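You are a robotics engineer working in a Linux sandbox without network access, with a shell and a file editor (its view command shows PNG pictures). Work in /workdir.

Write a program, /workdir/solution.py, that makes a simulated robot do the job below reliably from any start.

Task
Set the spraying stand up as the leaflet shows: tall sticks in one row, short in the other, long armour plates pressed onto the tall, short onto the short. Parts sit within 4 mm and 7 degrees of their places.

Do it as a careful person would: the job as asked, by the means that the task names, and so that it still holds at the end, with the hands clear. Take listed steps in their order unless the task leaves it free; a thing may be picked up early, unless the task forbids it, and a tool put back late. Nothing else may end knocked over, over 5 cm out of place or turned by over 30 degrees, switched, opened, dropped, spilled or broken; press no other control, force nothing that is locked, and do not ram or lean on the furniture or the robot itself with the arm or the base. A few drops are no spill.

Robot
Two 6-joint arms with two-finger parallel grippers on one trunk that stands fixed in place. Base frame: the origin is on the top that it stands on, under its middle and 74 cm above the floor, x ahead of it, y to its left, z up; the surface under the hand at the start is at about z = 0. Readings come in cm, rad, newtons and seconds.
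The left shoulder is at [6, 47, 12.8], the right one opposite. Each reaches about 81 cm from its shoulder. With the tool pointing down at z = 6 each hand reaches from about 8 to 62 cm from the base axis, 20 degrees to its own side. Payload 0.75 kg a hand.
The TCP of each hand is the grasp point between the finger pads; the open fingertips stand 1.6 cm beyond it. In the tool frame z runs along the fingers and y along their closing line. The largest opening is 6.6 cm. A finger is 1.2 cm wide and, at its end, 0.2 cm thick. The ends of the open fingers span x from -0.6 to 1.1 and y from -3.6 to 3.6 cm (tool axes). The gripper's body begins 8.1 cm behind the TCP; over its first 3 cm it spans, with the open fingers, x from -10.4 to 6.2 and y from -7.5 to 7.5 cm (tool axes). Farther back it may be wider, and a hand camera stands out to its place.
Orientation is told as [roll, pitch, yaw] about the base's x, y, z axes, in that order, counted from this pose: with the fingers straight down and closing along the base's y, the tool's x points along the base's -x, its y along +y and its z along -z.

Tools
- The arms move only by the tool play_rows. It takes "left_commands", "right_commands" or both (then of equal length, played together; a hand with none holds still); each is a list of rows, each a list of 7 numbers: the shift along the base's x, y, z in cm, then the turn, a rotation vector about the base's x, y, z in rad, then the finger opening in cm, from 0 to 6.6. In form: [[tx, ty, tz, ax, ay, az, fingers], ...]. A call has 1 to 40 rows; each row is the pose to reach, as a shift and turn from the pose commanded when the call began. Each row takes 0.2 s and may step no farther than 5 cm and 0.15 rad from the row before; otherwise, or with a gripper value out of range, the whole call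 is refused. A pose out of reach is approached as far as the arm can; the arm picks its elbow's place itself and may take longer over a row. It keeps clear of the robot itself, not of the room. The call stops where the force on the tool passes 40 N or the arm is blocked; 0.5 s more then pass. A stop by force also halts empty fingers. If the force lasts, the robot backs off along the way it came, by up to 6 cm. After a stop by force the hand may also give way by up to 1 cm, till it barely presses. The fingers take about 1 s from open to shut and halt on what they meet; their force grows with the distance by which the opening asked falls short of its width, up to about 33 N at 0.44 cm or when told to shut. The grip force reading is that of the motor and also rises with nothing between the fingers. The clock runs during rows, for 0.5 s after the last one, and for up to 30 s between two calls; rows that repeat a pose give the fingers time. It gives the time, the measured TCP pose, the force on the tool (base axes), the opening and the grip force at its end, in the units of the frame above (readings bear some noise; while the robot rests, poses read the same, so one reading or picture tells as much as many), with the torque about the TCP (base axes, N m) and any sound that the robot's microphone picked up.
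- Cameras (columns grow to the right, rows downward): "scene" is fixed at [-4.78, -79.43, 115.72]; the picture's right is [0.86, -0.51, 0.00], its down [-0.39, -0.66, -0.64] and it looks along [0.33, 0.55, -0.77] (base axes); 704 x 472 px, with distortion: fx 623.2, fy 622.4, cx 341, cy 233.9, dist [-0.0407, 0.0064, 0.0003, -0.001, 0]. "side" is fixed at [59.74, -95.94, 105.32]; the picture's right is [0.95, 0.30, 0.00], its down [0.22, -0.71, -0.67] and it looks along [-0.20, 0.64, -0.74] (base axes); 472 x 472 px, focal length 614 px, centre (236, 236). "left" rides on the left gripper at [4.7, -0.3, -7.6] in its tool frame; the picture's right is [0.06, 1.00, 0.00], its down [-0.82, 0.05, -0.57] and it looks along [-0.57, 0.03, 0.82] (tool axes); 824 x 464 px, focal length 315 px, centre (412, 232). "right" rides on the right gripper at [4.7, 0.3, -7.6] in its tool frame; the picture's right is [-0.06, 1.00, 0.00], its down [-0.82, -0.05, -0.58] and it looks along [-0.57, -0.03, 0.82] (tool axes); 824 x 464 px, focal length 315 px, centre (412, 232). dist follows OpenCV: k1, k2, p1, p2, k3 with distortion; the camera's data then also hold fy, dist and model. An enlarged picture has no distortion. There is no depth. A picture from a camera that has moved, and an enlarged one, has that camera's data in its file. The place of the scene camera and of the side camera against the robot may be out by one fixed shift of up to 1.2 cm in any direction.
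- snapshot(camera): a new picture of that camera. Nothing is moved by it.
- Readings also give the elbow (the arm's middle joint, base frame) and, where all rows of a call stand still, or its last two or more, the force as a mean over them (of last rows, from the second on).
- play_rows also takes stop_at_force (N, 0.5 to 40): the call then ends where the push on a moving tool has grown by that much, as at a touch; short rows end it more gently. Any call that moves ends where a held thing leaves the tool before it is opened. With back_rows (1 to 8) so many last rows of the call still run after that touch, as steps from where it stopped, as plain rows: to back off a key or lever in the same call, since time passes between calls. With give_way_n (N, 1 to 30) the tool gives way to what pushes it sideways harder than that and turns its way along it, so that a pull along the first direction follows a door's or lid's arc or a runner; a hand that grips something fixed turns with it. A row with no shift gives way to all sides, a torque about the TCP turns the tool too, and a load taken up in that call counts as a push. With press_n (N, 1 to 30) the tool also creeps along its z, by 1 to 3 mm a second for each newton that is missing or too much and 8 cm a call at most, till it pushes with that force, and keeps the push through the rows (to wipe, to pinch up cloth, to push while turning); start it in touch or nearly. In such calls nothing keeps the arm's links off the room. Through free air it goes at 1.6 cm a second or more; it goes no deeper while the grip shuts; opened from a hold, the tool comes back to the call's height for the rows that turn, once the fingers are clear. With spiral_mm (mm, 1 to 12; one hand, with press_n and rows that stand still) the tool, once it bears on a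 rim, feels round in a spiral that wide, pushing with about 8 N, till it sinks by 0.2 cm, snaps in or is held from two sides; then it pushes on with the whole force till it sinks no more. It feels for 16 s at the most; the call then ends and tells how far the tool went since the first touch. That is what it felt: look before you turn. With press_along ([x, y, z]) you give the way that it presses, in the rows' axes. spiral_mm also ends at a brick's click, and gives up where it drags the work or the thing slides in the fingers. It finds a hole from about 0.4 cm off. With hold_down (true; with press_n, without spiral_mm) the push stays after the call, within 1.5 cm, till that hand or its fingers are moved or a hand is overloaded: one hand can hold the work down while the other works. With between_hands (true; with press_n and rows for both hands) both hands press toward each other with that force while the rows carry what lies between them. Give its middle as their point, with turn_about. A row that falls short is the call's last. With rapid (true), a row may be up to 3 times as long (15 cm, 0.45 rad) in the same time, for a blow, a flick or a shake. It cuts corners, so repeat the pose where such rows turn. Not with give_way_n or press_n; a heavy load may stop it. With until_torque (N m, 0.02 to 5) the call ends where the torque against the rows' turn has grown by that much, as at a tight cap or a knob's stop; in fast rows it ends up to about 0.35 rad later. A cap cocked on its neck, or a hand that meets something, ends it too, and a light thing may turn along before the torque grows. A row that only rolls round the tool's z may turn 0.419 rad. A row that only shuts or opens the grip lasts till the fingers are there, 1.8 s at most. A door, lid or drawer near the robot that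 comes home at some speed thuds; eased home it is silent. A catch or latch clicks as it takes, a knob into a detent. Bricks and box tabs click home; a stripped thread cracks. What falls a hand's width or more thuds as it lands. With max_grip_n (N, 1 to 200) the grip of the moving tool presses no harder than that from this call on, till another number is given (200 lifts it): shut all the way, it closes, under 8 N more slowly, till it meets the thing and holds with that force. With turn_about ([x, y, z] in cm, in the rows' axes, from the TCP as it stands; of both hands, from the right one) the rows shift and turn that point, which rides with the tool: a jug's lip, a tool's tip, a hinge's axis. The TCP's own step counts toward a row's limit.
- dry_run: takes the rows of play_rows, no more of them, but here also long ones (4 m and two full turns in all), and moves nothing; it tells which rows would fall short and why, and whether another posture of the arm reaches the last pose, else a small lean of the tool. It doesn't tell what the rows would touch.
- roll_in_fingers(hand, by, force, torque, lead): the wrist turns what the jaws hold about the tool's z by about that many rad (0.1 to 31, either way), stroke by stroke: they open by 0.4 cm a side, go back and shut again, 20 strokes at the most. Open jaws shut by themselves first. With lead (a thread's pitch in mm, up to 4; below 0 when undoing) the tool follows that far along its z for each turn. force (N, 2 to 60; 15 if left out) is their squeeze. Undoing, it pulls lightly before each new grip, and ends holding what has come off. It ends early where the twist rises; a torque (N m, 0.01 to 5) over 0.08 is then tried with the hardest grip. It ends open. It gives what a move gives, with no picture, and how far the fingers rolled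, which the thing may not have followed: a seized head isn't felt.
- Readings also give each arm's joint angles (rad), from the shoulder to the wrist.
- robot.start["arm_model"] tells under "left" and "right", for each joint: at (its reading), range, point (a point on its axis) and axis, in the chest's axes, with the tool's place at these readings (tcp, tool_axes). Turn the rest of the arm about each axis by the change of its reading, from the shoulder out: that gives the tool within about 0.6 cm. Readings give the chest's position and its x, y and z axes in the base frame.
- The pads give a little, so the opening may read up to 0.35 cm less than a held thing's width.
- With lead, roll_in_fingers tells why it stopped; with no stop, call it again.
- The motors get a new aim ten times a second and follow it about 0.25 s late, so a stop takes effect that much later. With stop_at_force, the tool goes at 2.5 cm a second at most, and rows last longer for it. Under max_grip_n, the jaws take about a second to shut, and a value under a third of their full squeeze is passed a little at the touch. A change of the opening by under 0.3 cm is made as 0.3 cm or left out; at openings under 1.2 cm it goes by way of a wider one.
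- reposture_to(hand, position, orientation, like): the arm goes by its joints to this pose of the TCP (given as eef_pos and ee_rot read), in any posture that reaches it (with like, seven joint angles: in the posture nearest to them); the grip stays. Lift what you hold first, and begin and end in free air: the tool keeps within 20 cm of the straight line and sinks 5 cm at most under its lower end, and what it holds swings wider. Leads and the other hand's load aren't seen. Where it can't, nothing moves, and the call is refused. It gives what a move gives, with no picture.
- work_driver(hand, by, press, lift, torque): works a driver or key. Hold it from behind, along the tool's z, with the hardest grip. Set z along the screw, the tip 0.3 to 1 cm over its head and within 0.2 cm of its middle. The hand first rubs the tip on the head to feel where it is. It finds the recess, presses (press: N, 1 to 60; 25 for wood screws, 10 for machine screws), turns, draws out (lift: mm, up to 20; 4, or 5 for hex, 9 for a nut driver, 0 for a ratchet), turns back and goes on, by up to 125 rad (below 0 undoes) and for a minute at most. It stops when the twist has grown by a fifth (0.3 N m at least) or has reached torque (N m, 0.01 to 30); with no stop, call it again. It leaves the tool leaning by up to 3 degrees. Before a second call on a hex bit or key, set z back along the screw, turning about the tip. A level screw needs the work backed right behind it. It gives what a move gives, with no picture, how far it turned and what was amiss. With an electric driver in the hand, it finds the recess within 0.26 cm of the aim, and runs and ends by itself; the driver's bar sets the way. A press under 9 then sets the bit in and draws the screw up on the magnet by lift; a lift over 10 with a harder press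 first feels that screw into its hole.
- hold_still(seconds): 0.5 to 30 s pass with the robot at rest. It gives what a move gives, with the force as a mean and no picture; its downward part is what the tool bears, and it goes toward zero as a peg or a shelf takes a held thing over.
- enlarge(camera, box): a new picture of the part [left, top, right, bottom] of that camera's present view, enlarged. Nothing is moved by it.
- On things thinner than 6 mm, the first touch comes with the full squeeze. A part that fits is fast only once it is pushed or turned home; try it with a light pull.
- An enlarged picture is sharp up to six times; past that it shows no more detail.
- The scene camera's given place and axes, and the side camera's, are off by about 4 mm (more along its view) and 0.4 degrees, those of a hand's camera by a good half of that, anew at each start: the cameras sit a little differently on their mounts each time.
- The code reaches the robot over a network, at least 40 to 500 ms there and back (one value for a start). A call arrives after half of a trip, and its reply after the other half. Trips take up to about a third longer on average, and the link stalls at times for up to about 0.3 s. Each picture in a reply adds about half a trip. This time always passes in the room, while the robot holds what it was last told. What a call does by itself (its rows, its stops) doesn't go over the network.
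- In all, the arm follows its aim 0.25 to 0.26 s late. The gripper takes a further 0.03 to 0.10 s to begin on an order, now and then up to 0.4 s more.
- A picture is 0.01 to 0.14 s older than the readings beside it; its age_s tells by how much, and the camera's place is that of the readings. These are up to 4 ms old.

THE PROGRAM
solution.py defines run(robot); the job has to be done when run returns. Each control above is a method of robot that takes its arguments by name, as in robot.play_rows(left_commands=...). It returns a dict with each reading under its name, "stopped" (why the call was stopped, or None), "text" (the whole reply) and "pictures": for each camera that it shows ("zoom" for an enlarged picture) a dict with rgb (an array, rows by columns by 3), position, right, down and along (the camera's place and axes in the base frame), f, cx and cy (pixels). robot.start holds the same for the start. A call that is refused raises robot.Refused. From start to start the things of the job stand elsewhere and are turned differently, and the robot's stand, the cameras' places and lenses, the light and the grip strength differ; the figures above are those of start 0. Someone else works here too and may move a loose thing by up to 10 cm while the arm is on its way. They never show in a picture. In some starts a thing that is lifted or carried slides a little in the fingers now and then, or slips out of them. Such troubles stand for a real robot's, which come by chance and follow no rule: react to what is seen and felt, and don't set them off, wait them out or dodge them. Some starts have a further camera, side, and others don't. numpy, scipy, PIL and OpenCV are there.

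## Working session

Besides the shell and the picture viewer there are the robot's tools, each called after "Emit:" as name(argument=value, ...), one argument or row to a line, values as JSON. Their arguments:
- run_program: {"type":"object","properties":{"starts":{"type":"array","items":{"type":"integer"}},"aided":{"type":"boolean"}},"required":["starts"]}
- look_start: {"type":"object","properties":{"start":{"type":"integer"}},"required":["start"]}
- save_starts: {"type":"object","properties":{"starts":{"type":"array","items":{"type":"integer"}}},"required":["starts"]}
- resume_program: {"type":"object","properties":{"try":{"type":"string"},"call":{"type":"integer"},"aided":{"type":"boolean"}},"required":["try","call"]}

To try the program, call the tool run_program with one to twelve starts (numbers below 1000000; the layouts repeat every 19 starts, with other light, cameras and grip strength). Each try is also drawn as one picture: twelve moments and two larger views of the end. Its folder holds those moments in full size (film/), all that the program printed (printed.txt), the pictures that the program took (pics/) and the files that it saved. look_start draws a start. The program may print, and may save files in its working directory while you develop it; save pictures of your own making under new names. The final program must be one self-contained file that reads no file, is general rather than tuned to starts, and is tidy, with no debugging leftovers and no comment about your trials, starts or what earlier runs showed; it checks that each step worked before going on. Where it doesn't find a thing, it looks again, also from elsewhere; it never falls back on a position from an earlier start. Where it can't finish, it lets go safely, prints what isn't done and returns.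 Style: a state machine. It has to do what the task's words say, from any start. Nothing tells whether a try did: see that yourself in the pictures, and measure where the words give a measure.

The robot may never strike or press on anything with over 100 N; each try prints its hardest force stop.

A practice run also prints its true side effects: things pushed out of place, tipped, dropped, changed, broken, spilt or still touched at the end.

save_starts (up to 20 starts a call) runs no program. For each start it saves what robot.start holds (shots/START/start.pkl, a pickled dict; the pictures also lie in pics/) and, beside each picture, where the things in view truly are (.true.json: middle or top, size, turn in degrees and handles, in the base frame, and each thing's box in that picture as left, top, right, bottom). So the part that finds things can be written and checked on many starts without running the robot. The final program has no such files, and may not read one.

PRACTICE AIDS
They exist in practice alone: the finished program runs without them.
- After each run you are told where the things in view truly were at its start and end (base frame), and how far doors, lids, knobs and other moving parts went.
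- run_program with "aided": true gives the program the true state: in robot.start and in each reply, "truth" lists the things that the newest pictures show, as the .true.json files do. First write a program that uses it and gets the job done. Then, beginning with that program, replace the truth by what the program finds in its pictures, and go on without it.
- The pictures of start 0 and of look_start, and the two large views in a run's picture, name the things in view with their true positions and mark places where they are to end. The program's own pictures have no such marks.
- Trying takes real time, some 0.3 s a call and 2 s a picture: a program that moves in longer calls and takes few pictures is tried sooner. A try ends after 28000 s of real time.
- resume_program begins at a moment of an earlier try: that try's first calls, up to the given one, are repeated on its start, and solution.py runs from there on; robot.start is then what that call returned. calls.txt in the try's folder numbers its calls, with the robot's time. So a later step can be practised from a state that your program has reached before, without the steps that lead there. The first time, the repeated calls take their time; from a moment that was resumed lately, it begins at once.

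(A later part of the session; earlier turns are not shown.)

```bash
cd /workdir; sed -n '120,$p' v/a1.txt | grep -v "stick" | cut -c1-110 | sed 's/bent armour plate//; s/\[[34]\.[04], 1.8, 1.3\]//'; grep stick v/a1.txt | awk '{print $1,$4,$5}' | awk 'NR%4==1' | paste - - ; cat > dev/m1.py <<'E'
import cv2,numpy as np
for g in range(0,19,6):
    ims=[cv2.imread(f'shots/{s}/pics/000_scene.png') for s in range(g,min(g+6,19))]
    while len(ims)<6: ims.append(ims[0]*0)
    cv2.imwrite(f'v/scenes{g}.png',np.vstack([np.hstack(ims[i:i+2]) for i in (0,2,4)]))
E
python3 dev/m1.py
```

```text
start 7 ['scene', 'right', 'left', 'side'] [30.38, 17.95, 27.81] [32.49, -13.74, 22.58] [-0.01, 0.01, 12.8] [6
    long  [21.8, 16.7, 1.5]  123.0 0 [0.8, 2.1]
    long  [28.1, -9.2, 1.5]  -151.0 0 [0.8, 2.1]
    long  [38.9, 16.5, 1.5]  111.0 0 [0.8, 2.1]
    long  [52.7, 27.8, 0.9]  -116.0 90 [0.0, 1.8]
    short  [24.9, -1.0, 1.5]  -122.0 0 [0.8, 2.1]
    short  [30.0, -23.4, 1.5]  -44.0 0 [0.8, 2.1]
    short  [31.7, -0.6, 1.5]  -16.0 0 [0.8, 2.1]
    short  [42.8, -40.7, 1.2]  -117.0 20 [0.0, 2.4]
start 8 ['scene', 'right', 'left', 'side'] [32.74, 13.13, 25.72] [33.78, -10.09, 22.52] [-0.0, -0.0, 12.8] [6.
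    long  [24.4, -2.3, 1.5]  -36.0 0 [0.8, 2.1]
    long  [26.7, 8.0, 1.5]  126.0 0 [0.8, 2.1]
    long  [40.4, 34.9, 1.5]  -123.0 0 [0.8, 2.1]
    long  [48.5, 16.5, 1.5]  -170.0 0 [0.8, 2.1]
    short  [25.4, -12.4, 1.5]  -105.0 0 [0.8, 2.1]
    short  [29.3, -36.2, 1.5]  -48.0 0 [0.8, 2.1]
    short  [31.3, 1.0, 1.5]  -11.0 0 [0.8, 2.1]
    short  [37.1, -31.7, 1.5]  -120.0 0 [0.8, 2.1]
start 9 ['scene', 'right', 'left', 'side'] [32.11, 14.6, 25.61] [27.57, -8.51, 26.96] [0.01, 0.0, 12.8] [6.0, 
    long  [23.3, 4.7, 1.5]  25.0 0 [0.8, 2.1]
    long  [23.8, -8.5, 1.5]  -18.0 0 [0.8, 2.1]
    long  [30.2, 31.9, 1.5]  99.0 0 [0.8, 2.1]
    long  [35.1, 18.8, 1.5]  -111.0 0 [0.8, 2.1]
    short  [13.7, -30.7, 0.9]  88.0 90 [0.0, 1.8]
    short  [21.5, -21.3, 1.5]  -46.0 0 [0.8, 2.1]
    short  [44.2, -41.5, 0.7]  7.0 0 [0.0, 1.3]
    short  [47.0, -1.7, 0.9]  -51.0 90 [0.0, 1.8]
start 10 ['scene', 'right', 'left', 'side'] [32.63, 13.34, 22.58] [31.67, -15.59, 22.54] [0.01, 0.01, 12.79] [
    long  [23.5, 34.3, 1.5]  123.0 0 [0.8, 2.1]
    long  [26.0, -2.2, 1.5]  62.0 0 [0.8, 2.1]
    long  [38.9, 18.4, 1.5]  8.0 0 [0.8, 2.1]
    long  [52.1, 38.3, 1.0]  119.0 30 [0.0, 2.0]
    short  [24.1, -20.1, 1.5]  17.0 0 [0.8, 2.1]
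    short  [27.5, -34.1, 1.5]  45.0 0 [0.8, 2.1]
    short  [33.7, -34.8, 1.5]  -155.0 0 [0.8, 2.1]
    short  [35.6, -20.1, 1.5]  171.0 0 [0.8, 2.1]
start 11 ['scene', 'right', 'left', 'side'] [36.69, 19.86, 22.59] [32.33, -14.11, 22.59] [0.02, 0.01, 12.79] [
    long  [19.1, -1.1, 1.2]  -6.0 13 [0.0, 2.3]
    long  [23.1, 23.8, 1.5]  -173.0 0 [0.8, 2.1]
    long  [38.9, 16.7, 1.5]  84.0 0 [0.8, 2.1]
    long  [51.8, 37.8, 1.2]  149.0 13 [0.0, 2.3]
    short  [19.2, -7.3, 0.9]  74.0 90 [0.0, 1.8]
    short  [24.3, -31.3, 1.5]  -177.0 0 [0.8, 2.1]
    short  [43.6, -14.0, 1.5]  171.0 0 [0.8, 2.1]
    short  [43.7, -38.4, 1.5]  -47.0 0 [0.8, 2.1]
start 12 ['scene', 'right', 'left', 'side'] [31.99, 14.79, 22.58] [33.25, -11.79, 22.55] [-0.01, 0.01, 12.8] [
    long  [8.5, 14.0, 0.7]  -43.0 0 [0.0, 1.3]
    long  [14.5, -3.3, 1.2]  44.0 15 [0.0, 2.4]
    long  [33.8, 15.4, 1.5]  25.0 0 [0.8, 2.1]
    long  [46.6, 41.2, 0.7]  -90.0 0 [0.0, 1.3]
    short  [18.8, -33.8, 1.5]  110.0 0 [0.8, 2.1]
    short  [20.1, -9.8, 1.5]  131.0 0 [0.8, 2.1]
    short  [35.1, -29.5, 1.5]  -151.0 0 [0.8, 2.1]
    short  [44.2, -18.7, 1.5]  24.0 0 [0.8, 2.1]
start 13 ['scene', 'right', 'left', 'side'] [32.71, 13.12, 22.55] [32.69, -13.17, 22.53] [0.01, 0.01, 12.79] [
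    long  [18.5, 19.4, 1.5]  11.0 0 [0.8, 2.1]
    long  [19.4, 3.2, 1.5]  47.0 0 [0.8, 2.1]
    long  [27.9, 10.2, 1.5]  -90.0 0 [0.8, 2.1]
    long  [28.8, 39.3, 1.5]  61.0 0 [0.8, 2.1]
    short  [15.9, -29.8, 1.5]  150.0 0 [0.8, 2.1]
    short  [23.6, -7.4, 1.5]  -124.0 0 [0.8, 2.1]
    short  [37.0, -39.1, 1.5]  -68.0 0 [0.8, 2.1]
    short  [43.4, -14.7, 1.5]  -16.0 0 [0.8, 2.1]
start 14 ['scene', 'right', 'left', 'side'] [29.36, 19.75, 29.58] [33.58, -10.58, 22.48] [0.01, 0.01, 12.8] [6
    long  [23.0, -9.2, 1.5]  20.0 0 [0.8, 2.1]
    long  [27.6, 30.4, 1.5]  125.0 0 [0.8, 2.1]
    long  [37.4, 39.1, 1.5]  -25.0 0 [0.8, 2.1]
    long  [49.6, 12.0, 1.5]  90.0 0 [0.8, 2.1]
    short  [14.7, -22.1, 0.7]  167.0 0 [0.0, 1.3]
    short  [21.1, -2.0, 1.5]  168.0 0 [0.8, 2.1]
    short  [39.3, -39.3, 1.5]  -106.0 0 [0.8, 2.1]
    short  [43.5, -14.8, 1.5]  19.0 0 [0.8, 2.1]
start 15 ['scene', 'right', 'left', 'side'] [32.44, 13.77, 22.57] [32.57, -13.56, 25.72] [-0.01, 0.03, 12.8] [
    long  [14.9, 11.4, 0.7]  29.0 0 [0.0, 1.3]
    long  [27.3, -16.2, 1.5]  -99.0 0 [0.8, 2.1]
    long  [48.8, 23.2, 1.5]  70.0 0 [0.8, 2.1]
    long  [50.2, 14.8, 1.5]  157.0 0 [0.8, 2.1]
    short  [14.3, -4.5, 0.7]  -17.0 0 [0.0, 1.3]
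    short  [17.1, -30.2, 0.7]  35.0 0 [0.0, 1.3]
    short  [32.2, -19.4, 1.5]  68.0 0 [0.8, 2.1]
    short  [40.8, -29.5, 1.5]  -111.0 0 [0.8, 2.1]
start 16 ['scene', 'right', 'left', 'side'] [32.75, 13.09, 22.59] [30.28, -18.15, 26.56] [0.01, 0.02, 12.81] [
    long  [18.1, -14.3, 0.7]  177.0 0 [0.0, 1.3]
    long  [27.2, -7.0, 1.5]  -142.0 0 [0.8, 2.1]
    long  [30.1, 32.7, 1.5]  161.0 0 [0.8, 2.1]
    long  [31.2, -2.1, 1.5]  13.0 0 [0.8, 2.1]
    short  [20.0, -34.3, 1.3]  -54.0 25 [0.0, 2.6]
    short  [21.1, -0.9, 1.5]  -41.0 0 [0.8, 2.1]
    short  [32.6, -16.5, 1.5]  142.0 0 [0.8, 2.1]
    short  [50.4, -42.9, 1.5]  -17.0 0 [0.8, 2.1]
start 17 ['scene', 'right', 'left', 'side'] [34.44, 7.72, 22.49] [30.38, -17.77, 25.1] [-0.01, 0.0, 12.8] [6.0
    long  [24.7, -1.9, 1.5]  -89.0 0 [0.8, 2.1]
    long  [30.0, -12.5, 1.5]  22.0 0 [0.8, 2.1]
    long  [35.1, 10.7, 1.5]  46.0 0 [0.8, 2.1]
    long  [39.8, 20.8, 1.5]  168.0 0 [0.8, 2.1]
    short  [19.5, -16.3, 1.1]  -171.0 19 [0.0, 2.3]
    short  [23.6, -40.6, 1.5]  172.0 0 [0.8, 2.1]
    short  [35.3, -47.0, 1.5]  169.0 0 [0.8, 2.1]
    short  [47.7, -26.6, 1.5]  128.0 0 [0.8, 2.1]
start 18 ['scene', 'right', 'left', 'side'] [30.37, 18.02, 29.61] [34.56, -7.35, 22.44] [-0.01, 0.01, 12.81] [
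    long  [13.3, 5.8, 0.7]  149.0 0 [0.0, 1.3]
    long  [14.6, -4.9, 0.7]  108.0 0 [0.0, 1.3]
    long  [31.5, 20.9, 1.5]  -11.0 0 [0.8, 2.1]
    long  [40.1, 25.7, 1.5]  -93.0 0 [0.8, 2.1]
    short  [19.9, -27.7, 1.3]  147.0 22 [0.0, 2.5]
    short  [25.5, -0.5, 1.5]  59.0 0 [0.8, 2.1]
    short  [32.9, -30.7, 1.5]  11.0 0 [0.8, 2.1]
    short  [38.7, 15.9, 1.5]  17.0 0 [0.8, 2.1]
short [44.0, -44.0,	tall [44.0, 9.0,
short [44.0, -39.0,	tall [44.0, 14.0,
short [44.0, -39.0,	tall [44.0, 14.0,
short [44.0, -34.0,	tall [44.0, 19.0,
short [44.0, -39.0,	tall [44.0, 14.0,
short [39.0, -34.0,	tall [39.0, 19.0,
short [39.0, -34.0,	tall [39.0, 19.0,
short [44.0, -34.0,	tall [44.0, 19.0,
short [44.0, -39.0,	tall [44.0, 14.0,
short [39.0, -34.0,	tall [39.0, 19.0,
short [44.0, -34.0,	tall [44.0, 19.0,
short [44.0, -34.0,	tall [44.0, 19.0,
short [39.0, -34.0,	tall [39.0, 19.0,
short [39.0, -34.0,	tall [39.0, 19.0,
short [44.0, -34.0,	tall [44.0, 19.0,
short [44.0, -39.0,	tall [44.0, 14.0,
short [44.0, -39.0,	tall [44.0, 14.0,
short [44.0, -44.0,	tall [44.0, 9.0,
short [44.0, -34.0,	tall [44.0, 19.0,
```

View /workdir/v/scenes0.png

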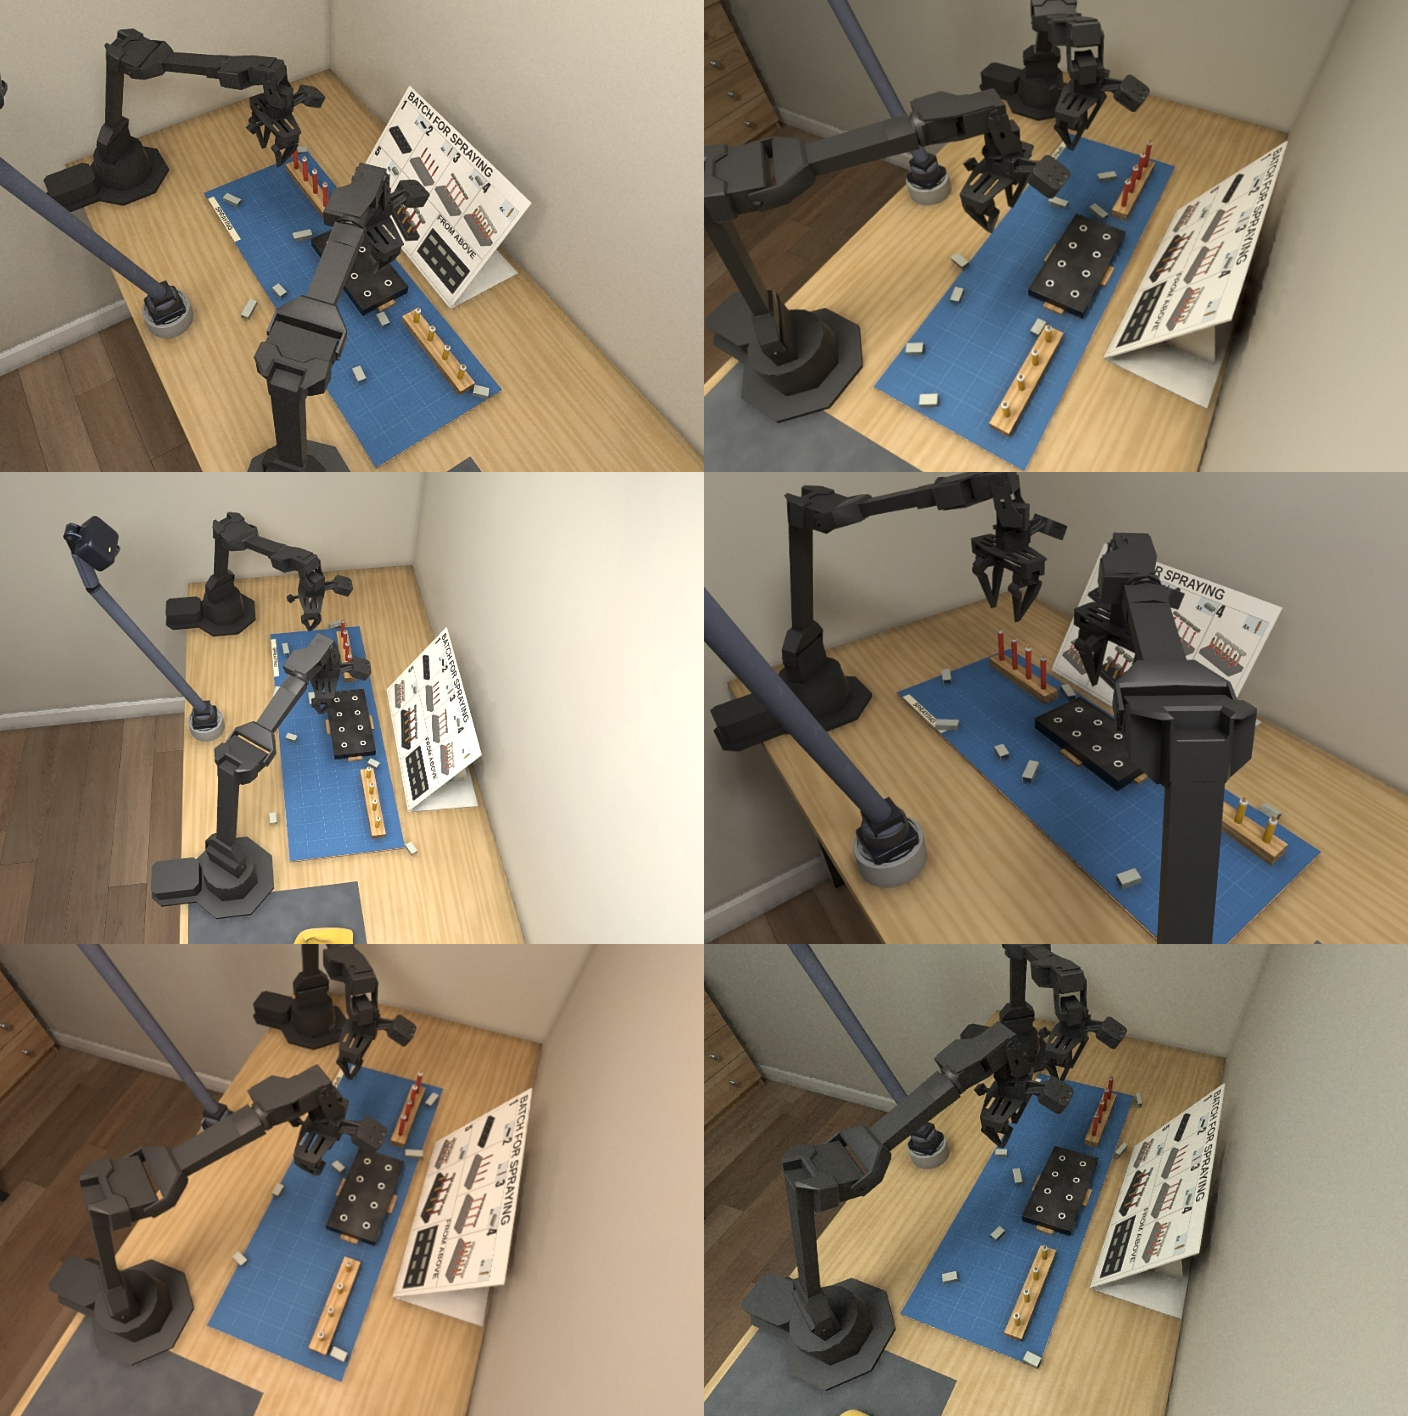

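View /workdir/v/scenes6.png

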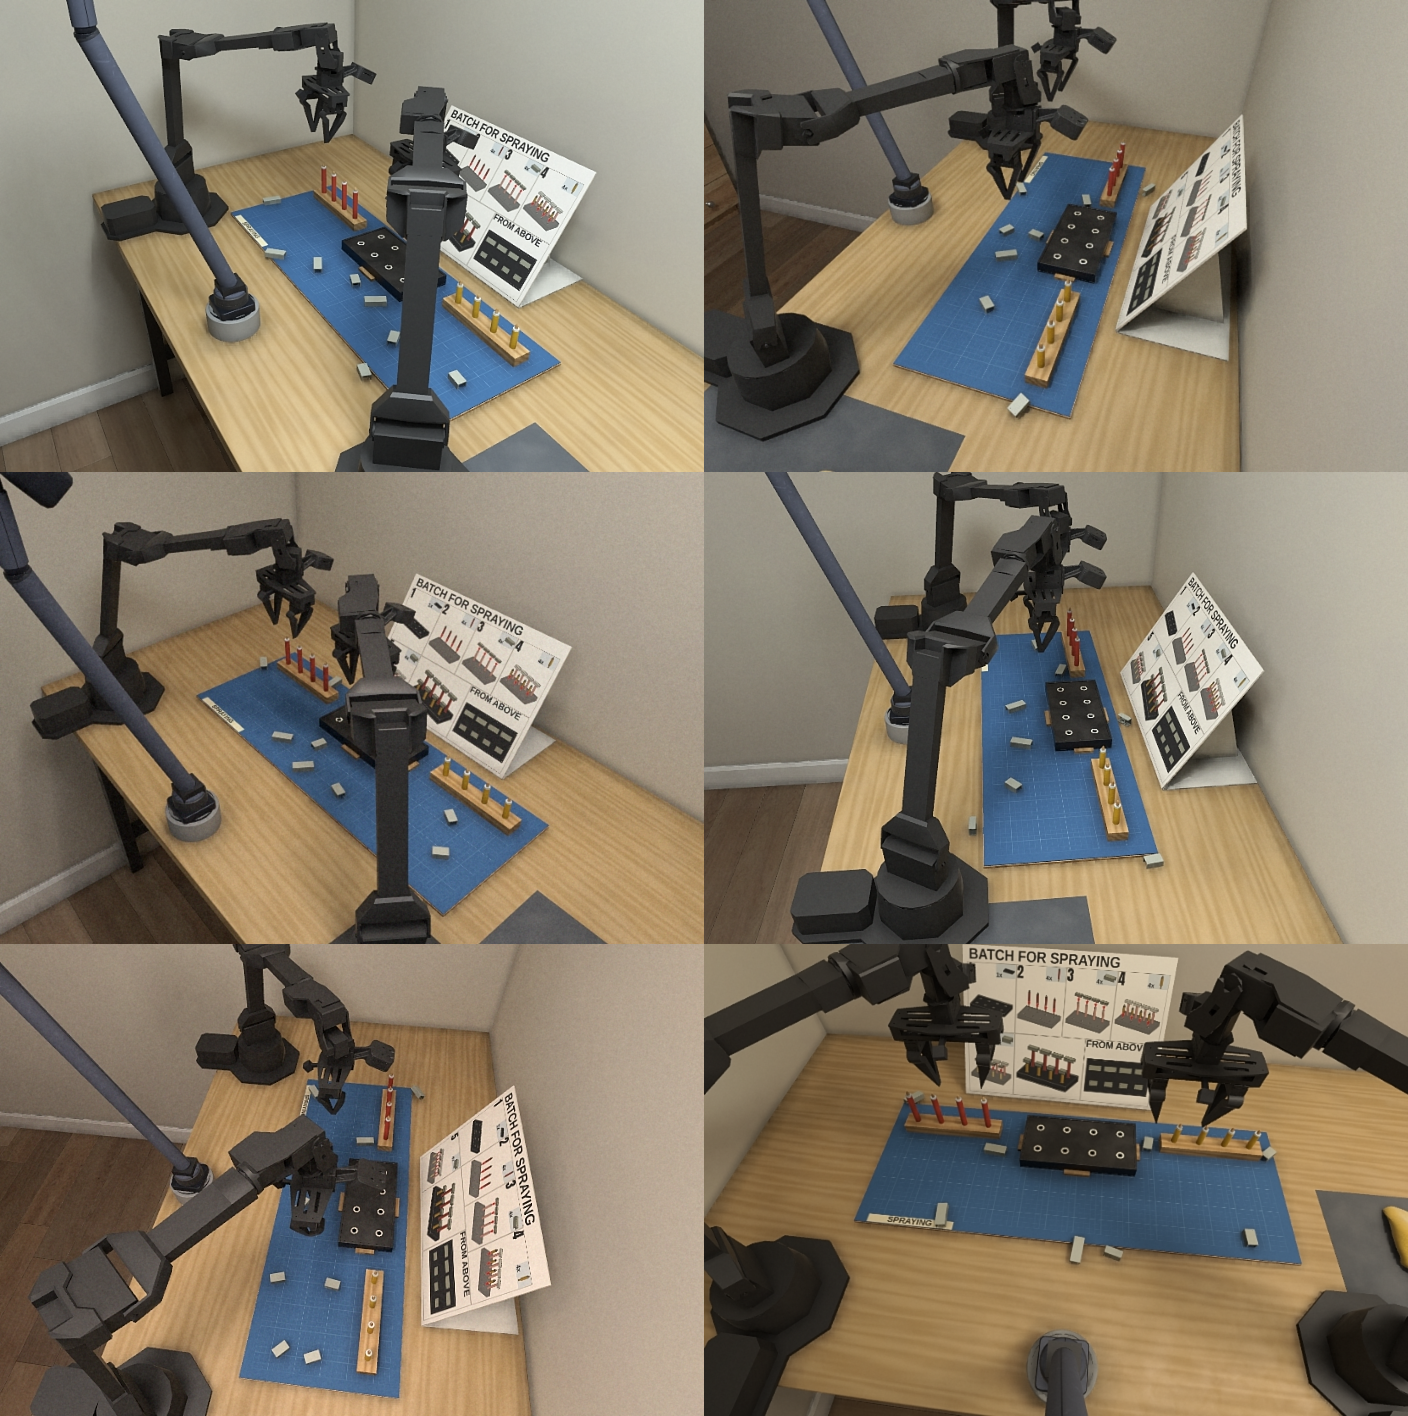

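```bash
cd /workdir; cat > solution.py <<'E'
import numpy as np, pickle
def run(robot):
    print(robot.start.keys())
    r=robot.play_rows(left_commands=[[-1.0*i,2.0*i,0.5*i,0,0,0,6.6] for i in range(1,11)],right_commands=[[-1.0*i,-1.0*i,0.5*i,0,0,0,6.6] for i in range(1,11)])
    print(r['text']); print(r.keys(), r['pictures'].keys())
    r=robot.snapshot(camera='scene'); print(r['text'], r.keys())
    r=robot.enlarge(camera='scene',box=[350,80,540,310]); print(r['text'])
    for k,p in r['pictures'].items(): print(k,{a:(b.shape if hasattr(b,'shape') and b.size>9 else b) for a,b in p.items()})
    r=robot.enlarge(camera='scene',box=[360,90,460,190])
    r=robot.enlarge(camera='scene',box=[430,130,530,230])
    r=robot.enlarge(camera='scene',box=[370,190,480,300])
    r=robot.enlarge(camera='scene',box=[300,210,420,320])
    r=robot.enlarge(camera='scene',box=[270,130,350,230])
    r=robot.enlarge(camera='scene',box=[220,270,300,330])
    for k,p in r['pictures'].items(): print(k,{a:(b.shape if hasattr(b,'shape') and b.size>9 else b) for a,b in p.items()})
E
```

```text
(no output)
```

Emit:
run_program(
  starts=[0],
  aided=true,
)

```text
start 0: the program ran to its end; ended at 5 s after 9 calls; force stops 0; side effects: none; picture: runs/002_start0/film.png
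truly, at the start (base frame, cm): tall painting stick middle [44.0, 9.0, 6.1], turned -90.0 degrees; tall painting stick middle [44.0, 14.0, 6.1], turned -90.0 degrees; tall painting stick middle [44.0, 19.0, 6.1], turned -90.0 degrees; tall painting stick middle [44.0, 24.0, 6.1], turned -90.0 degrees; short painting stick middle [44.0, -29.0, 4.6], turned -90.0 degrees; short painting stick middle [44.0, -34.0, 4.6], turned -90.0 degrees; short painting stick middle [44.0, -39.0, 4.6], turned -90.0 degrees; short painting stick middle [44.0, -44.0, 4.6], turned -90.0 degrees; long bent armour plate middle [35.1, 4.6, 1.5], turned -14.0 degrees; long bent armour plate middle [48.5, 31.5, 1.0], turned -19.0 degrees; long bent armour plate middle [15.6, -7.0, 0.7], turned -141.0 degrees; long bent armour plate middle [25.6, 23.4, 1.5], turned 119.0 degrees; short bent armour plate middle [38.7, -24.5, 1.5], turned 83.0 degrees; short bent armour plate middle [46.2, -48.2, 1.5], turned 133.0 degrees; short bent armour plate middle [23.2, -6.7, 1.5], turned 99.0 degrees; short bent armour plate middle [27.6, -32.7, 1.5], turned 81.0 degrees
truly, at the end (base frame, cm): tall painting stick middle [44.0, 9.0, 6.1], turned -90.0 degrees; tall painting stick middle [44.0, 14.0, 6.1], turned -90.0 degrees; tall painting stick middle [44.0, 19.0, 6.1], turned -90.0 degrees; tall painting stick middle [44.0, 24.0, 6.1], turned -90.0 degrees; short painting stick middle [44.0, -29.0, 4.6], turned -90.0 degrees; short painting stick middle [44.0, -34.0, 4.6], turned -90.0 degrees; short painting stick middle [44.0, -39.0, 4.6], turned -90.0 degrees; short painting stick middle [44.0, -44.0, 4.6], turned -90.0 degrees; long bent armour plate middle [35.1, 4.6, 1.5], turned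 -14.0 degrees; long bent armour plate middle [48.5, 31.5, 1.0], turned -19.0 degrees; long bent armour plate middle [15.6, -7.0, 0.7], turned -141.0 degrees; long bent armour plate middle [25.6, 23.4, 1.5], turned 119.0 degrees; short bent armour plate middle [38.7, -24.5, 1.5], turned 83.0 degrees; short bent armour plate middle [46.2, -48.2, 1.5], turned 133.0 degrees; short bent armour plate middle [23.2, -6.7, 1.5], turned 99.0 degrees; short bent armour plate middle [27.6, -32.7, 1.5], turned 81.0 degrees
dict_keys(['stopped', 'text', 't', 'left_eef_pos', 'left_ee_rot', 'left_force', 'left_ft_torque', 'left_opening', 'left_grasp_force', 'left_joint angles', 'left_elbow', 'right_eef_pos', 'right_ee_rot', 'right_force', 'right_ft_torque', 'right_opening', 'right_grasp_force', 'right_joint angles', 'right_elbow', 'chest position', 'chest axes', 'truth', 'pictures', 'arm_model'])
t: 2.6
left_eef_pos: [23.47, 31.52, 27.93]
left_ee_rot: [0.003, 0.003, -0.004]
left_force: [3.2, -3.7, 3.0]
left_ft_torque: [-0.18, -0.21, 0.05]
left_opening: 6.6
left_grasp_force: 0.1
left_joint angles: [0.724, -0.396, 0.0, 1.796, 0.0, 1.749, 0.721]
left_elbow: [1.41, 51.01, 42.81]
right_eef_pos: [25.01, -32.54, 30.16]
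right_ee_rot: [-0.005, 0.004, 0.007]
right_force: [3.6, 2.4, 3.6]
right_ft_torque: [0.17, -0.07, 0.03]
right_opening: 6.6
right_grasp_force: 0.1
right_joint angles: [0.653, -0.365, 0.0, 1.693, -0.002, 1.819, 0.644]
right_elbow: [1.9, -50.09, 43.0]
left joints allow a turn about the tool's z of: [3.665, -2.269]
right joints allow a turn about the tool's z of: [2.269, -3.665]
chest position: [-0.01, 0.01, 12.8]
chest axes: [[1.0, 0.0, 0.0], [0.0, 1.0, 0.0], [0.0, 0.0, 1.0]]
dict_keys(['stopped', 'text', 't', 'left_eef_pos', 'left_ee_rot', 'left_force', 'left_ft_torque', 'left_opening', 'left_grasp_force', 'left_joint angles', 'left_elbow', 'right_eef_pos', 'right_ee_rot', 'right_force', 'right_ft_torque', 'right_opening', 'right_grasp_force', 'right_joint angles', 'right_elbow', "left joints allow a turn about the tool's z of", "right joints allow a turn about the tool's z of", 'chest position', 'chest axes', 'truth', 'pictures']) dict_keys([])
taken dict_keys(['stopped', 'text', 'taken', 'truth', 'pictures'])
2.04 times; it has an f, cx and cy of its own
zoom {'position': array([ -4.78, -79.43, 115.72]), 'right': array([ 0.8592, -0.5117,  0.    ]), 'down': array([-0.3937, -0.661 , -0.6388]), 'along': array([ 0.3269,  0.5489, -0.7693]), 'f': 1272.9, 'cx': 137.8, 'cy': 317.1, 'age_s': 0.101, 'rgb': (474, 704, 3)}
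zoom {'position': array([ -4.78, -79.43, 115.72]), 'right': array([ 0.8592, -0.5117,  0.    ]), 'down': array([-0.3937, -0.661 , -0.6388]), 'along': array([ 0.3269,  0.5489, -0.7693]), 'f': 4901.0, 'cx': 989.7, 'cy': -284.4, 'age_s': 0.109, 'rgb': (474, 704, 3)}
```

```bash
cd /workdir; ls -R runs | head -60; cat runs/002_start0/calls.txt; cd runs/002_start0/pics; python3 -c "
import cv2,glob,numpy as np
f=sorted(glob.glob('*zoom*.png'));print(f)
ims=[cv2.imread(x) for x in f]
cv2.imwrite('/workdir/v/z1.png',np.vstack([np.hstack(ims[0:2]),np.hstack(ims[2:4])]))
cv2.imwrite('/workdir/v/z2.png',np.vstack([np.hstack(ims[4:6]),np.hstack([ims[6],ims[6]*0])]))
"
```

```text
runs:
002_start0

runs/002_start0:
calls.txt
film
film.png
pics
printed.txt
solution.py

runs/002_start0/film:
00_0s.png
01_0s.png
02_0s.png
03_3s.png
04_3s.png
05_3s.png
06_3s.png
07_3s.png
08_3s.png
09_5s.png
10_5s.png
11_5s.png

runs/002_start0/pics:
000_left.json
000_left.png
000_right.json
000_right.png
000_scene.json
000_scene.png
000_side.json
000_side.png
002_scene.json
002_scene.png
003_zoom.json
003_zoom.png
004_zoom.json
004_zoom.png
005_zoom.json
005_zoom.png
006_zoom.json
006_zoom.png
007_zoom.json
007_zoom.png
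008_zoom.json
008_zoom.png
009_zoom.json
009_zoom.png
1 2.6 s play_rows
2 2.9 s snapshot
3 3.2 s enlarge
4 3.5 s enlarge
5 3.8 s enlarge
6 4.2 s enlarge
7 4.5 s enlarge
8 4.8 s enlarge
9 5.1 s enlarge
['003_zoom.png', '004_zoom.png', '005_zoom.png', '006_zoom.png', '007_zoom.png', '008_zoom.png', '009_zoom.png']
```

View /workdir/v/z1.png

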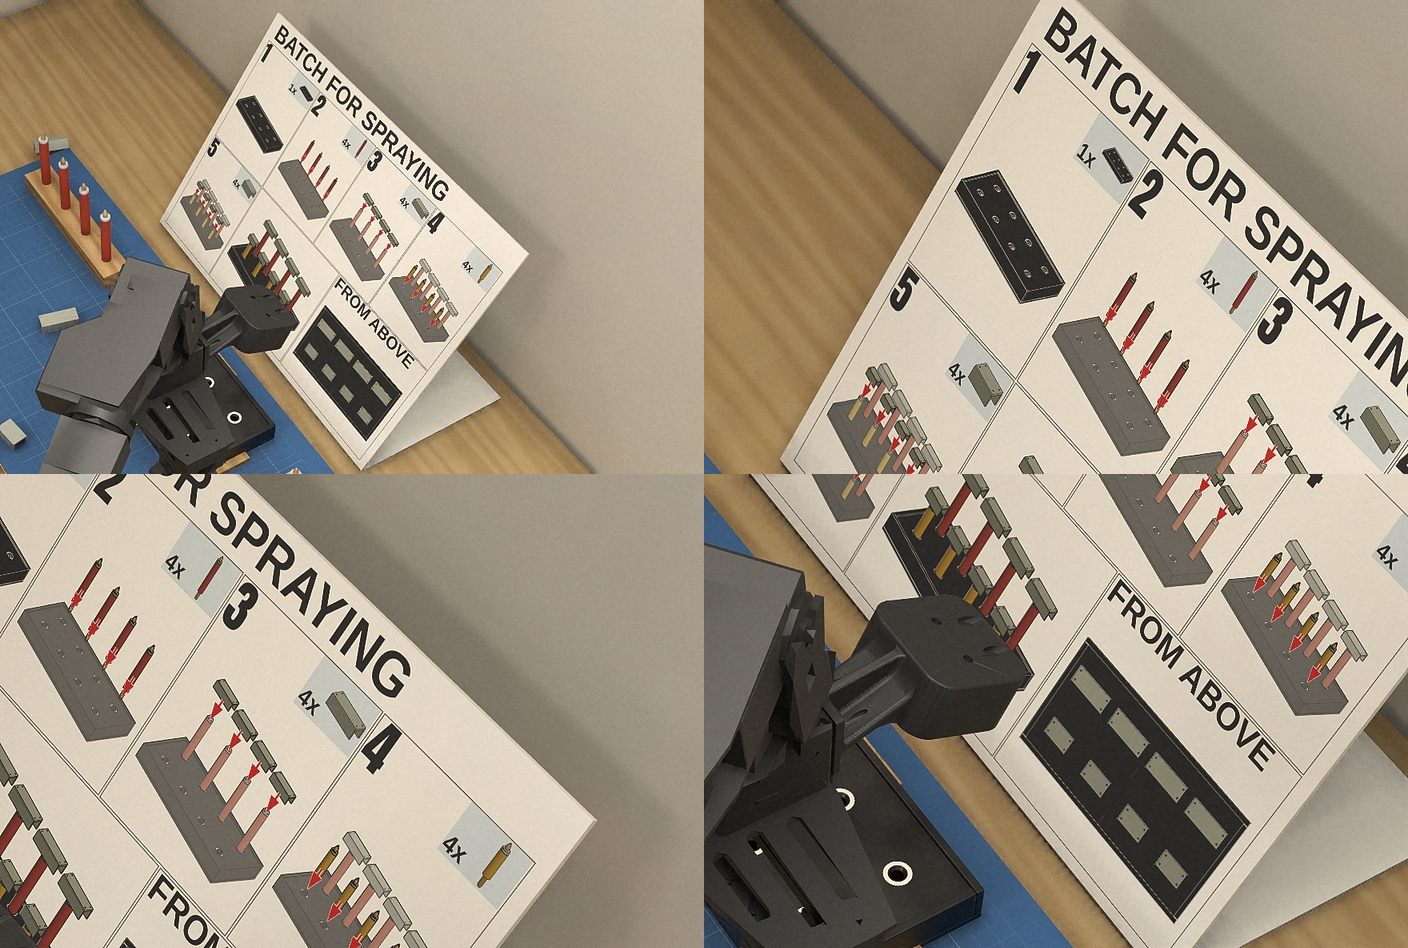

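View /workdir/v/z2.png

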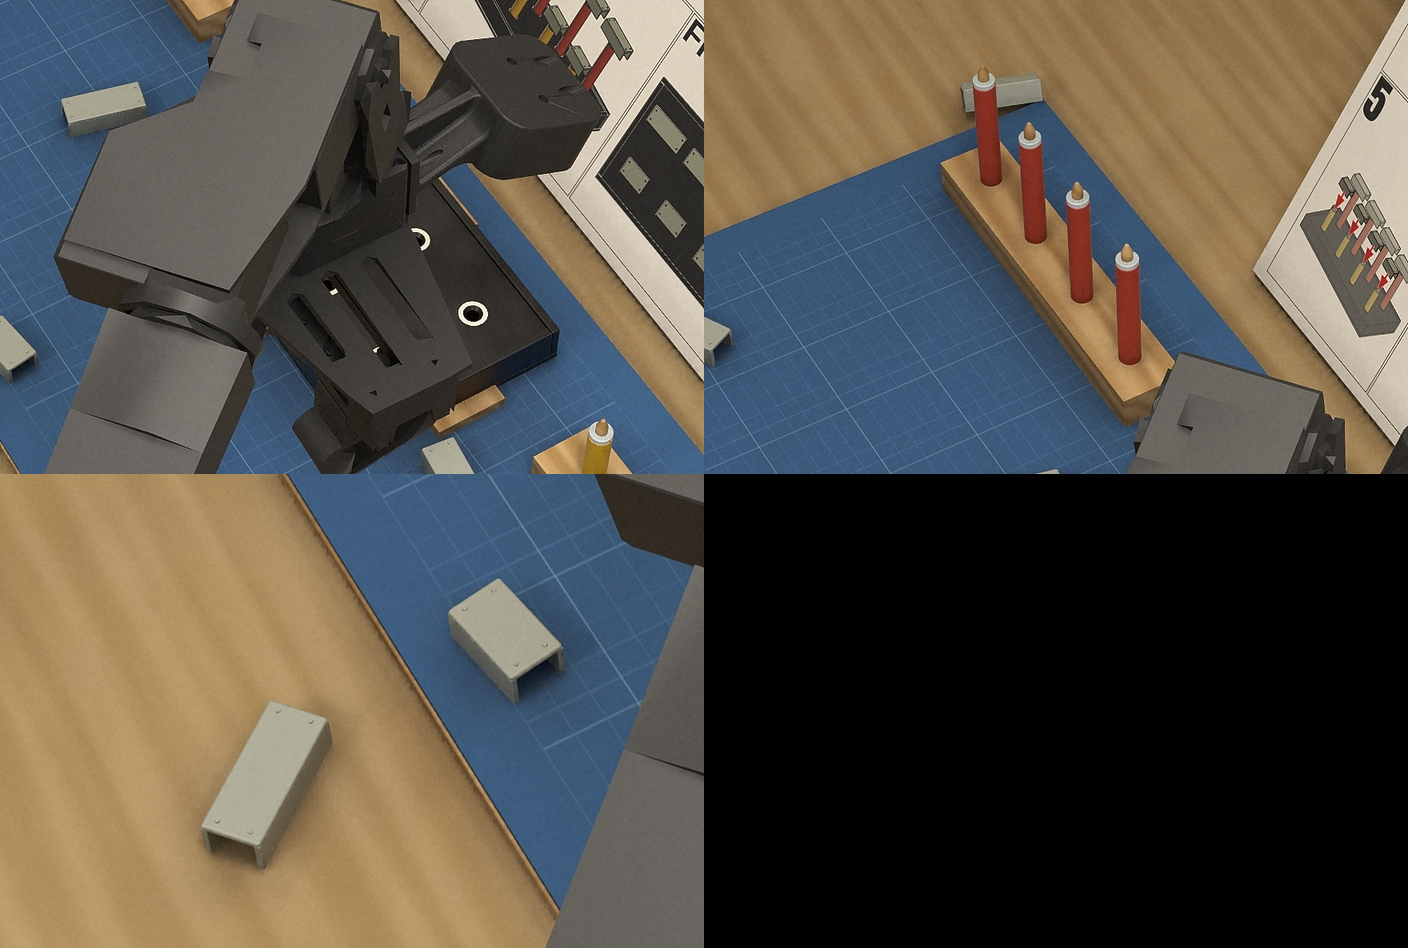

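View /workdir/runs/002_start0/film.png

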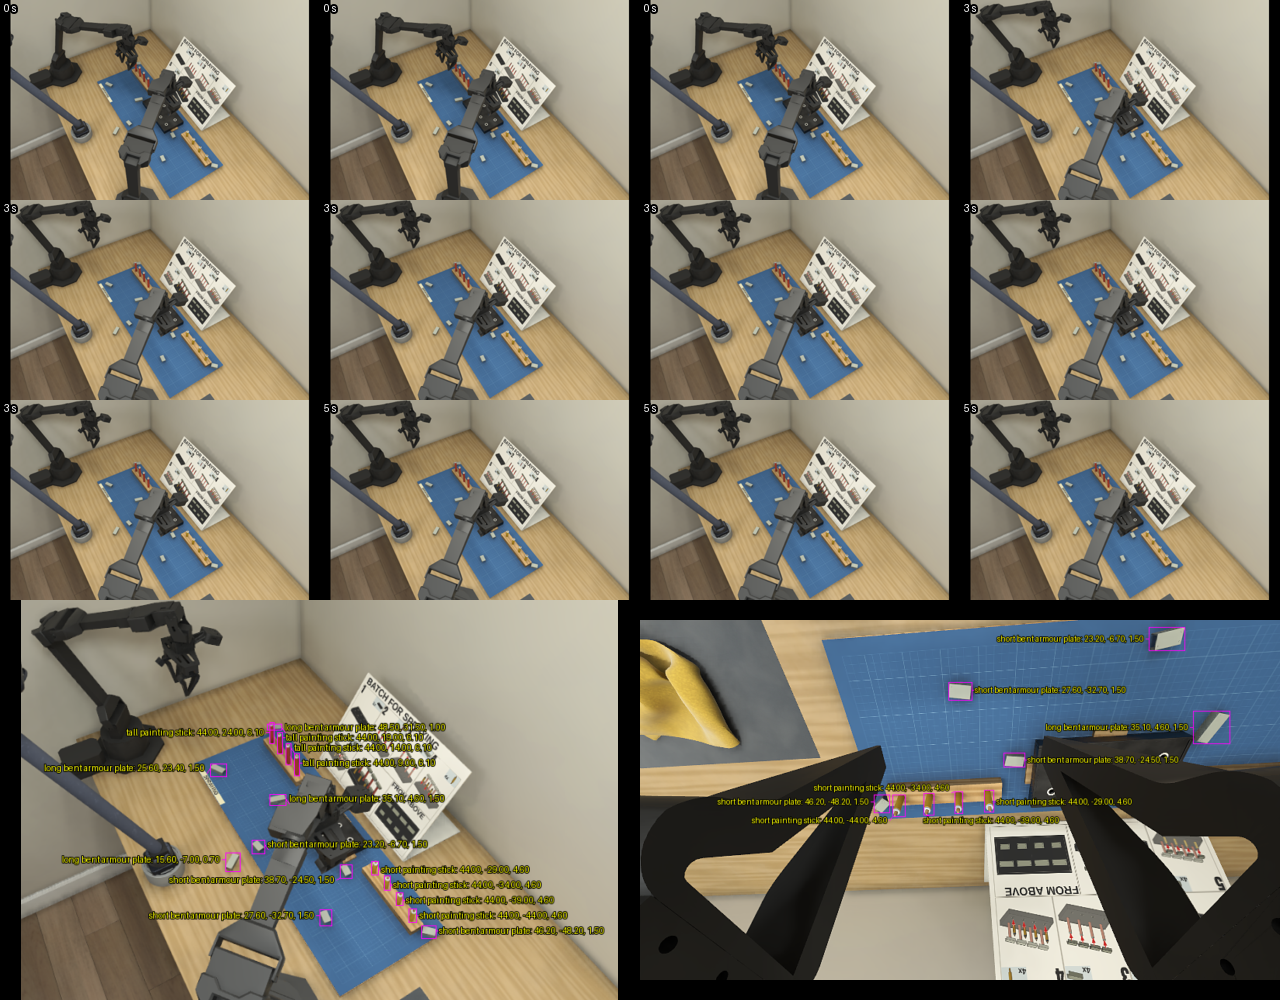

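```bash
cd /workdir; cat > dev/base.py <<'E'
import numpy as np, pickle, cv2, time
from scipy.spatial.transform import Rotation as Rot
R0=np.diag([-1.,1,-1])
def rv(v): return Rot.from_rotvec(v).as_matrix()
def vr(R): return Rot.from_matrix(R).as_rotvec()
def ori(rpy): return Rot.from_euler('xyz',rpy).as_matrix()@R0
def pose(yaw,tilt): return rv([0,0,np.radians(yaw)])@rv([0,-np.radians(tilt),0])@R0
class Dev:
    def __init__(s,robot):
        s.r=robot; s.last=robot.start; s.log=[]
        s.cmd={h:(np.array(s.last[h+'_eef_pos']),ori(s.last[h+'_ee_rot'])) for h in('left','right')}
        s.op={h:s.last[h+'_opening'] for h in('left','right')}
        s.log.append(('start',{k:v for k,v in s.last.items()}))
    def go(s,h,p,R=None,op=None,step=2.5,hold=1,**kw):
        p0,Ra=s.cmd[h]; p=np.array(p,float); R=Ra if R is None else R
        if op is not None: s.op[h]=op
        w=vr(R@Ra.T); d=p-p0
        n=int(max(1,np.ceil(np.linalg.norm(d)/step),np.ceil(np.linalg.norm(w)/0.12)))
        rows=[[*(d*i/n),*(w*i/n),s.op[h]] for i in range(1,n+1)]
        rows+= [rows[-1]]*hold
        t=time.time()
        r=s.r.play_rows(**{h+'_commands':[[float(x) for x in q] for q in rows]},**kw)
        s.cmd[h]=(p,R); s.last=r
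        s.log.append(('go',h,p,R,r,time.time()-t))
        if r['stopped']: print('STOP',r['stopped'])
        return r
    def snap(s,c,box=None):
        t=time.time()
        r=s.r.snapshot(camera=c) if box is None else s.r.enlarge(camera=c,box=box)
        s.log.append(('snap',c,r,time.time()-t)); return r
    def save(s): pickle.dump(s.log,open('log.pkl','wb'))
E
cat dev/base.py > solution.py; cat >> solution.py <<'E'
def run(robot):
    d=Dev(robot)
    print(robot.dry_run(left_commands=[[10,-25,0,0,0,0,6.6]]))
    d.go('right',[22,-40,28])
    for p,y,t in [([30,20,22],0,0),([30,20,14],0,0),([30,20,8],0,0),([30,20,14],-45,0),([30,20,14],-90,0),([30,20,14],45,0),([30,20,14],90,0),([30,20,14],0,0),
        ([30,20,14],0,-25),([30,20,14],0,25),([30,20,14],-45,30),([30,20,14],-90,30),([30,5,14],-45,0),([22,-3,14],-45,0),([30,0,14],-45,0),([40,0,14],-50,30),([43,-3,12],-50,40),([43,-3,12],-90,35),([30,10,22],0,0)]:
        d.go('left',p,pose(y,t)); d.snap('left')
    d.go('left',[30,10,16],pose(-45,20))
    p=np.array([30,10,16.])
    for ax in range(3):
        for st in [0.2]*6+[-0.2]*10+[0.2]*4:
            p[ax]+=st; d.go('left',p.copy())
    r=robot.hold_still(seconds=5); print(r['text']); print(d.last['text'])
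    d.go('left',[22,35,28],pose(0,0))
    for p,y,t in [([30,-20,22],0,0),([38,-10,20],0,0),([40,-10,12],0,0),([40,-10,12],45,0),([40,-10,12],45,25),([40,-10,12],90,0),([36,-36,16],0,0),([42,-36,12],0,0),([36,-15,20],0,30)]:
        d.go('right',p,pose(y,t)); d.snap('right')
    d.snap('right',[200,100,624,464])
    d.go('right',[30,-25,16],pose(0,0))
    for o in (6.6,4,2,1.2,0):
        d.go('right',[30,-25,16],op=o,hold=6); d.snap('right'); print(d.last['right_opening'])
    d.go('right',[25,-25,24],pose(0,0),op=6.6)
    d.snap('scene',[300,210,420,320]);d.snap('side',[200,190,330,330])
    d.save()
E
```

```text
(no output)
```

Emit:
run_program(
  starts=[0],
  aided=true,
)

```text
start 0: the program ran to its end; ended at 174 s after 136 calls; force stops 0; side effects: none; picture: runs/003_start0/film.png
truly, at the start (base frame, cm): tall painting stick middle [44.0, 9.0, 6.1], turned -90.0 degrees; tall painting stick middle [44.0, 14.0, 6.1], turned -90.0 degrees; tall painting stick middle [44.0, 19.0, 6.1], turned -90.0 degrees; tall painting stick middle [44.0, 24.0, 6.1], turned -90.0 degrees; short painting stick middle [44.0, -29.0, 4.6], turned -90.0 degrees; short painting stick middle [44.0, -34.0, 4.6], turned -90.0 degrees; short painting stick middle [44.0, -39.0, 4.6], turned -90.0 degrees; short painting stick middle [44.0, -44.0, 4.6], turned -90.0 degrees; long bent armour plate middle [35.1, 4.6, 1.5], turned -14.0 degrees; long bent armour plate middle [48.5, 31.5, 1.0], turned -19.0 degrees; long bent armour plate middle [15.6, -7.0, 0.7], turned -141.0 degrees; long bent armour plate middle [25.6, 23.4, 1.5], turned 119.0 degrees; short bent armour plate middle [38.7, -24.5, 1.5], turned 83.0 degrees; short bent armour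 plate middle [46.2, -48.2, 1.5], turned 133.0 degrees; short bent armour plate middle [23.2, -6.7, 1.5], turned 99.0 degrees; short bent armour plate middle [27.6, -32.7, 1.5], turned 81.0 degrees
truly, at the end (base frame, cm): tall painting stick middle [44.0, 9.0, 6.1], turned -90.0 degrees; tall painting stick middle [44.0, 14.0, 6.1], turned -90.0 degrees; tall painting stick middle [44.0, 19.0, 6.1], turned -90.0 degrees; tall painting stick middle [44.0, 24.0, 6.1], turned -90.0 degrees; short painting stick middle [44.0, -29.0, 4.6], turned -90.0 degrees; short painting stick middle [44.0, -34.0, 4.6], turned -90.0 degrees; short painting stick middle [44.0, -39.0, 4.6], turned -90.0 degrees; short painting stick middle [44.0, -44.0, 4.6], turned -90.0 degrees; long bent armour plate middle [35.1, 4.6, 1.5], turned -14.0 degrees; long bent armour plate middle [48.5, 31.5, 1.0], turned -19.0 degrees; long bent armour plate middle [15.6, -7.0, 0.7], turned -141.0 degrees; long bent armour plate middle [25.6, 23.4, 1.5], turned 119.0 degrees; short bent armour plate middle [38.7, -24.5, 1.5], turned 83.0 degrees; short bent armour plate middle [46.2, -48.2, 1.5], turned 133.0 degrees; short bent armour plate middle [23.2, -6.7, 1.5], turned 99.0 degrees; short bent armour plate middle [27.6, -32.7, 1.5], turned 81.0 degrees
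 plate', 'centre': [48.5, 31.5, 1.0], 'size': [4.4, 1.8, 1.3], 'yaw': -19.0, 'tilt': 30, 'foot_top_z': [0.0, 2.0]}, {'name': 'long bent armour plate', 'centre': [15.6, -7.0, 0.7], 'size': [4.4, 1.8, 1.3], 'yaw': -141.0, 'tilt': 0, 'foot_top_z': [0.0, 1.3]}, {'name': 'long bent armour plate', 'centre': [25.6, 23.4, 1.5], 'size': [4.4, 1.8, 1.3], 'yaw': 119.0, 'tilt': 0, 'foot_top_z': [0.8, 2.1]}, {'name': 'short bent armour plate', 'centre': [38.7, -24.5, 1.5], 'size': [3.0, 1.8, 1.3], 'yaw': 83.0, 'tilt': 0, 'foot_top_z': [0.8, 2.1]}, {'name': 'short bent armour plate', 'centre': [46.2, -48.2, 1.5], 'size': [3.0, 1.8, 1.3], 'yaw': 133.0, 'tilt': 0, 'foot_top_z': [0.8, 2.1]}, {'name': 'short bent armour plate', 'centre': [23.2, -6.7, 1.5], 'size': [3.0, 1.8, 1.3], 'yaw': 99.0, 'tilt': 0, 'foot_top_z': [0.8, 2.1]}, {'name': 'short bent armour plate', 'centre': [27.6, -32.7, 1.5], 'size': [3.0, 1.8, 1.3], 'yaw': 81.0, 'tilt': 0, 'foot_top_z': [0.8, 2.1]}], 'pictures': {}}
t: 128.5
left_eef_pos: [29.87, 10.21, 15.73]
left_ee_rot: [-0.01, -0.339, -0.785]
left_force: [-1.1, 0.8, -3.0]
left_mean force: [-1.59, 2.23, -3.26]
left_ft_torque: [-0.16, -0.12, -0.06]
left_opening: 6.6
left_grasp_force: 0.1
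left_joint angles: [1.026, 0.08, 0.0, 1.749, -0.082, 0.983, 0.274]
left_elbow: [10.31, 39.81, 42.21]
right_eef_pos: [21.97, -40.14, 28.27]
right_ee_rot: [-0.003, 0.002, 0.005]
right_force: [0.2, -0.7, 0.1]
right_mean force: [0.06, 0.02, 0.0]
right_ft_torque: [-0.03, -0.01, -0.02]
right_opening: 6.6
right_grasp_force: 0.0
right_joint angles: [0.41, -0.588, 0.0, 1.916, -0.003, 1.817, 0.403]
right_elbow: [-4.69, -51.6, 41.12]
chest position: [-0.01, 0.01, 12.8]
chest axes: [[1.0, 0.0, 0.0], [0.0, 1.0, 0.0], [0.0, 0.0, 1.0]]
t: 122.8
left_eef_pos: [29.81, 10.24, 15.55]
left_ee_rot: [-0.01, -0.335, -0.785]
left_force: [-1.8, 3.3, -3.7]
left_ft_torque: [-0.2, -0.13, 0.03]
left_opening: 6.6
left_grasp_force: 0.0
left_joint angles: [1.028, 0.082, 0.0, 1.752, -0.082, 0.983, 0.274]
left_elbow: [10.31, 39.81, 42.21]
right_eef_pos: [21.97, -40.14, 28.26]
right_ee_rot: [-0.003, 0.002, 0.005]
right_force: [0.2, -1.2, 0.1]
right_ft_torque: [0.01, 0.07, 0.0]
right_opening: 6.6
right_grasp_force: 0.0
right_joint angles: [0.41, -0.588, 0.0, 1.916, -0.003, 1.817, 0.403]
right_elbow: [-4.69, -51.6, 41.12]
left joints allow a turn about the tool's z of: [3.316, -2.793]
chest position: [-0.01, 0.01, 12.8]
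chest axes: [[1.0, 0.0, 0.0], [0.0, 1.0, 0.0], [0.0, 0.0, 1.0]]
6.6
4.0
2.0
1.21
0.0
```

```bash
cd /workdir; ls runs/*/ | tail; ls
```

```text
solution.py

runs/003_start0/:
calls.txt
film
film.png
log.pkl
pics
printed.txt
solution.py
dev
pics
runs
shots
solution.py
start0
v
```

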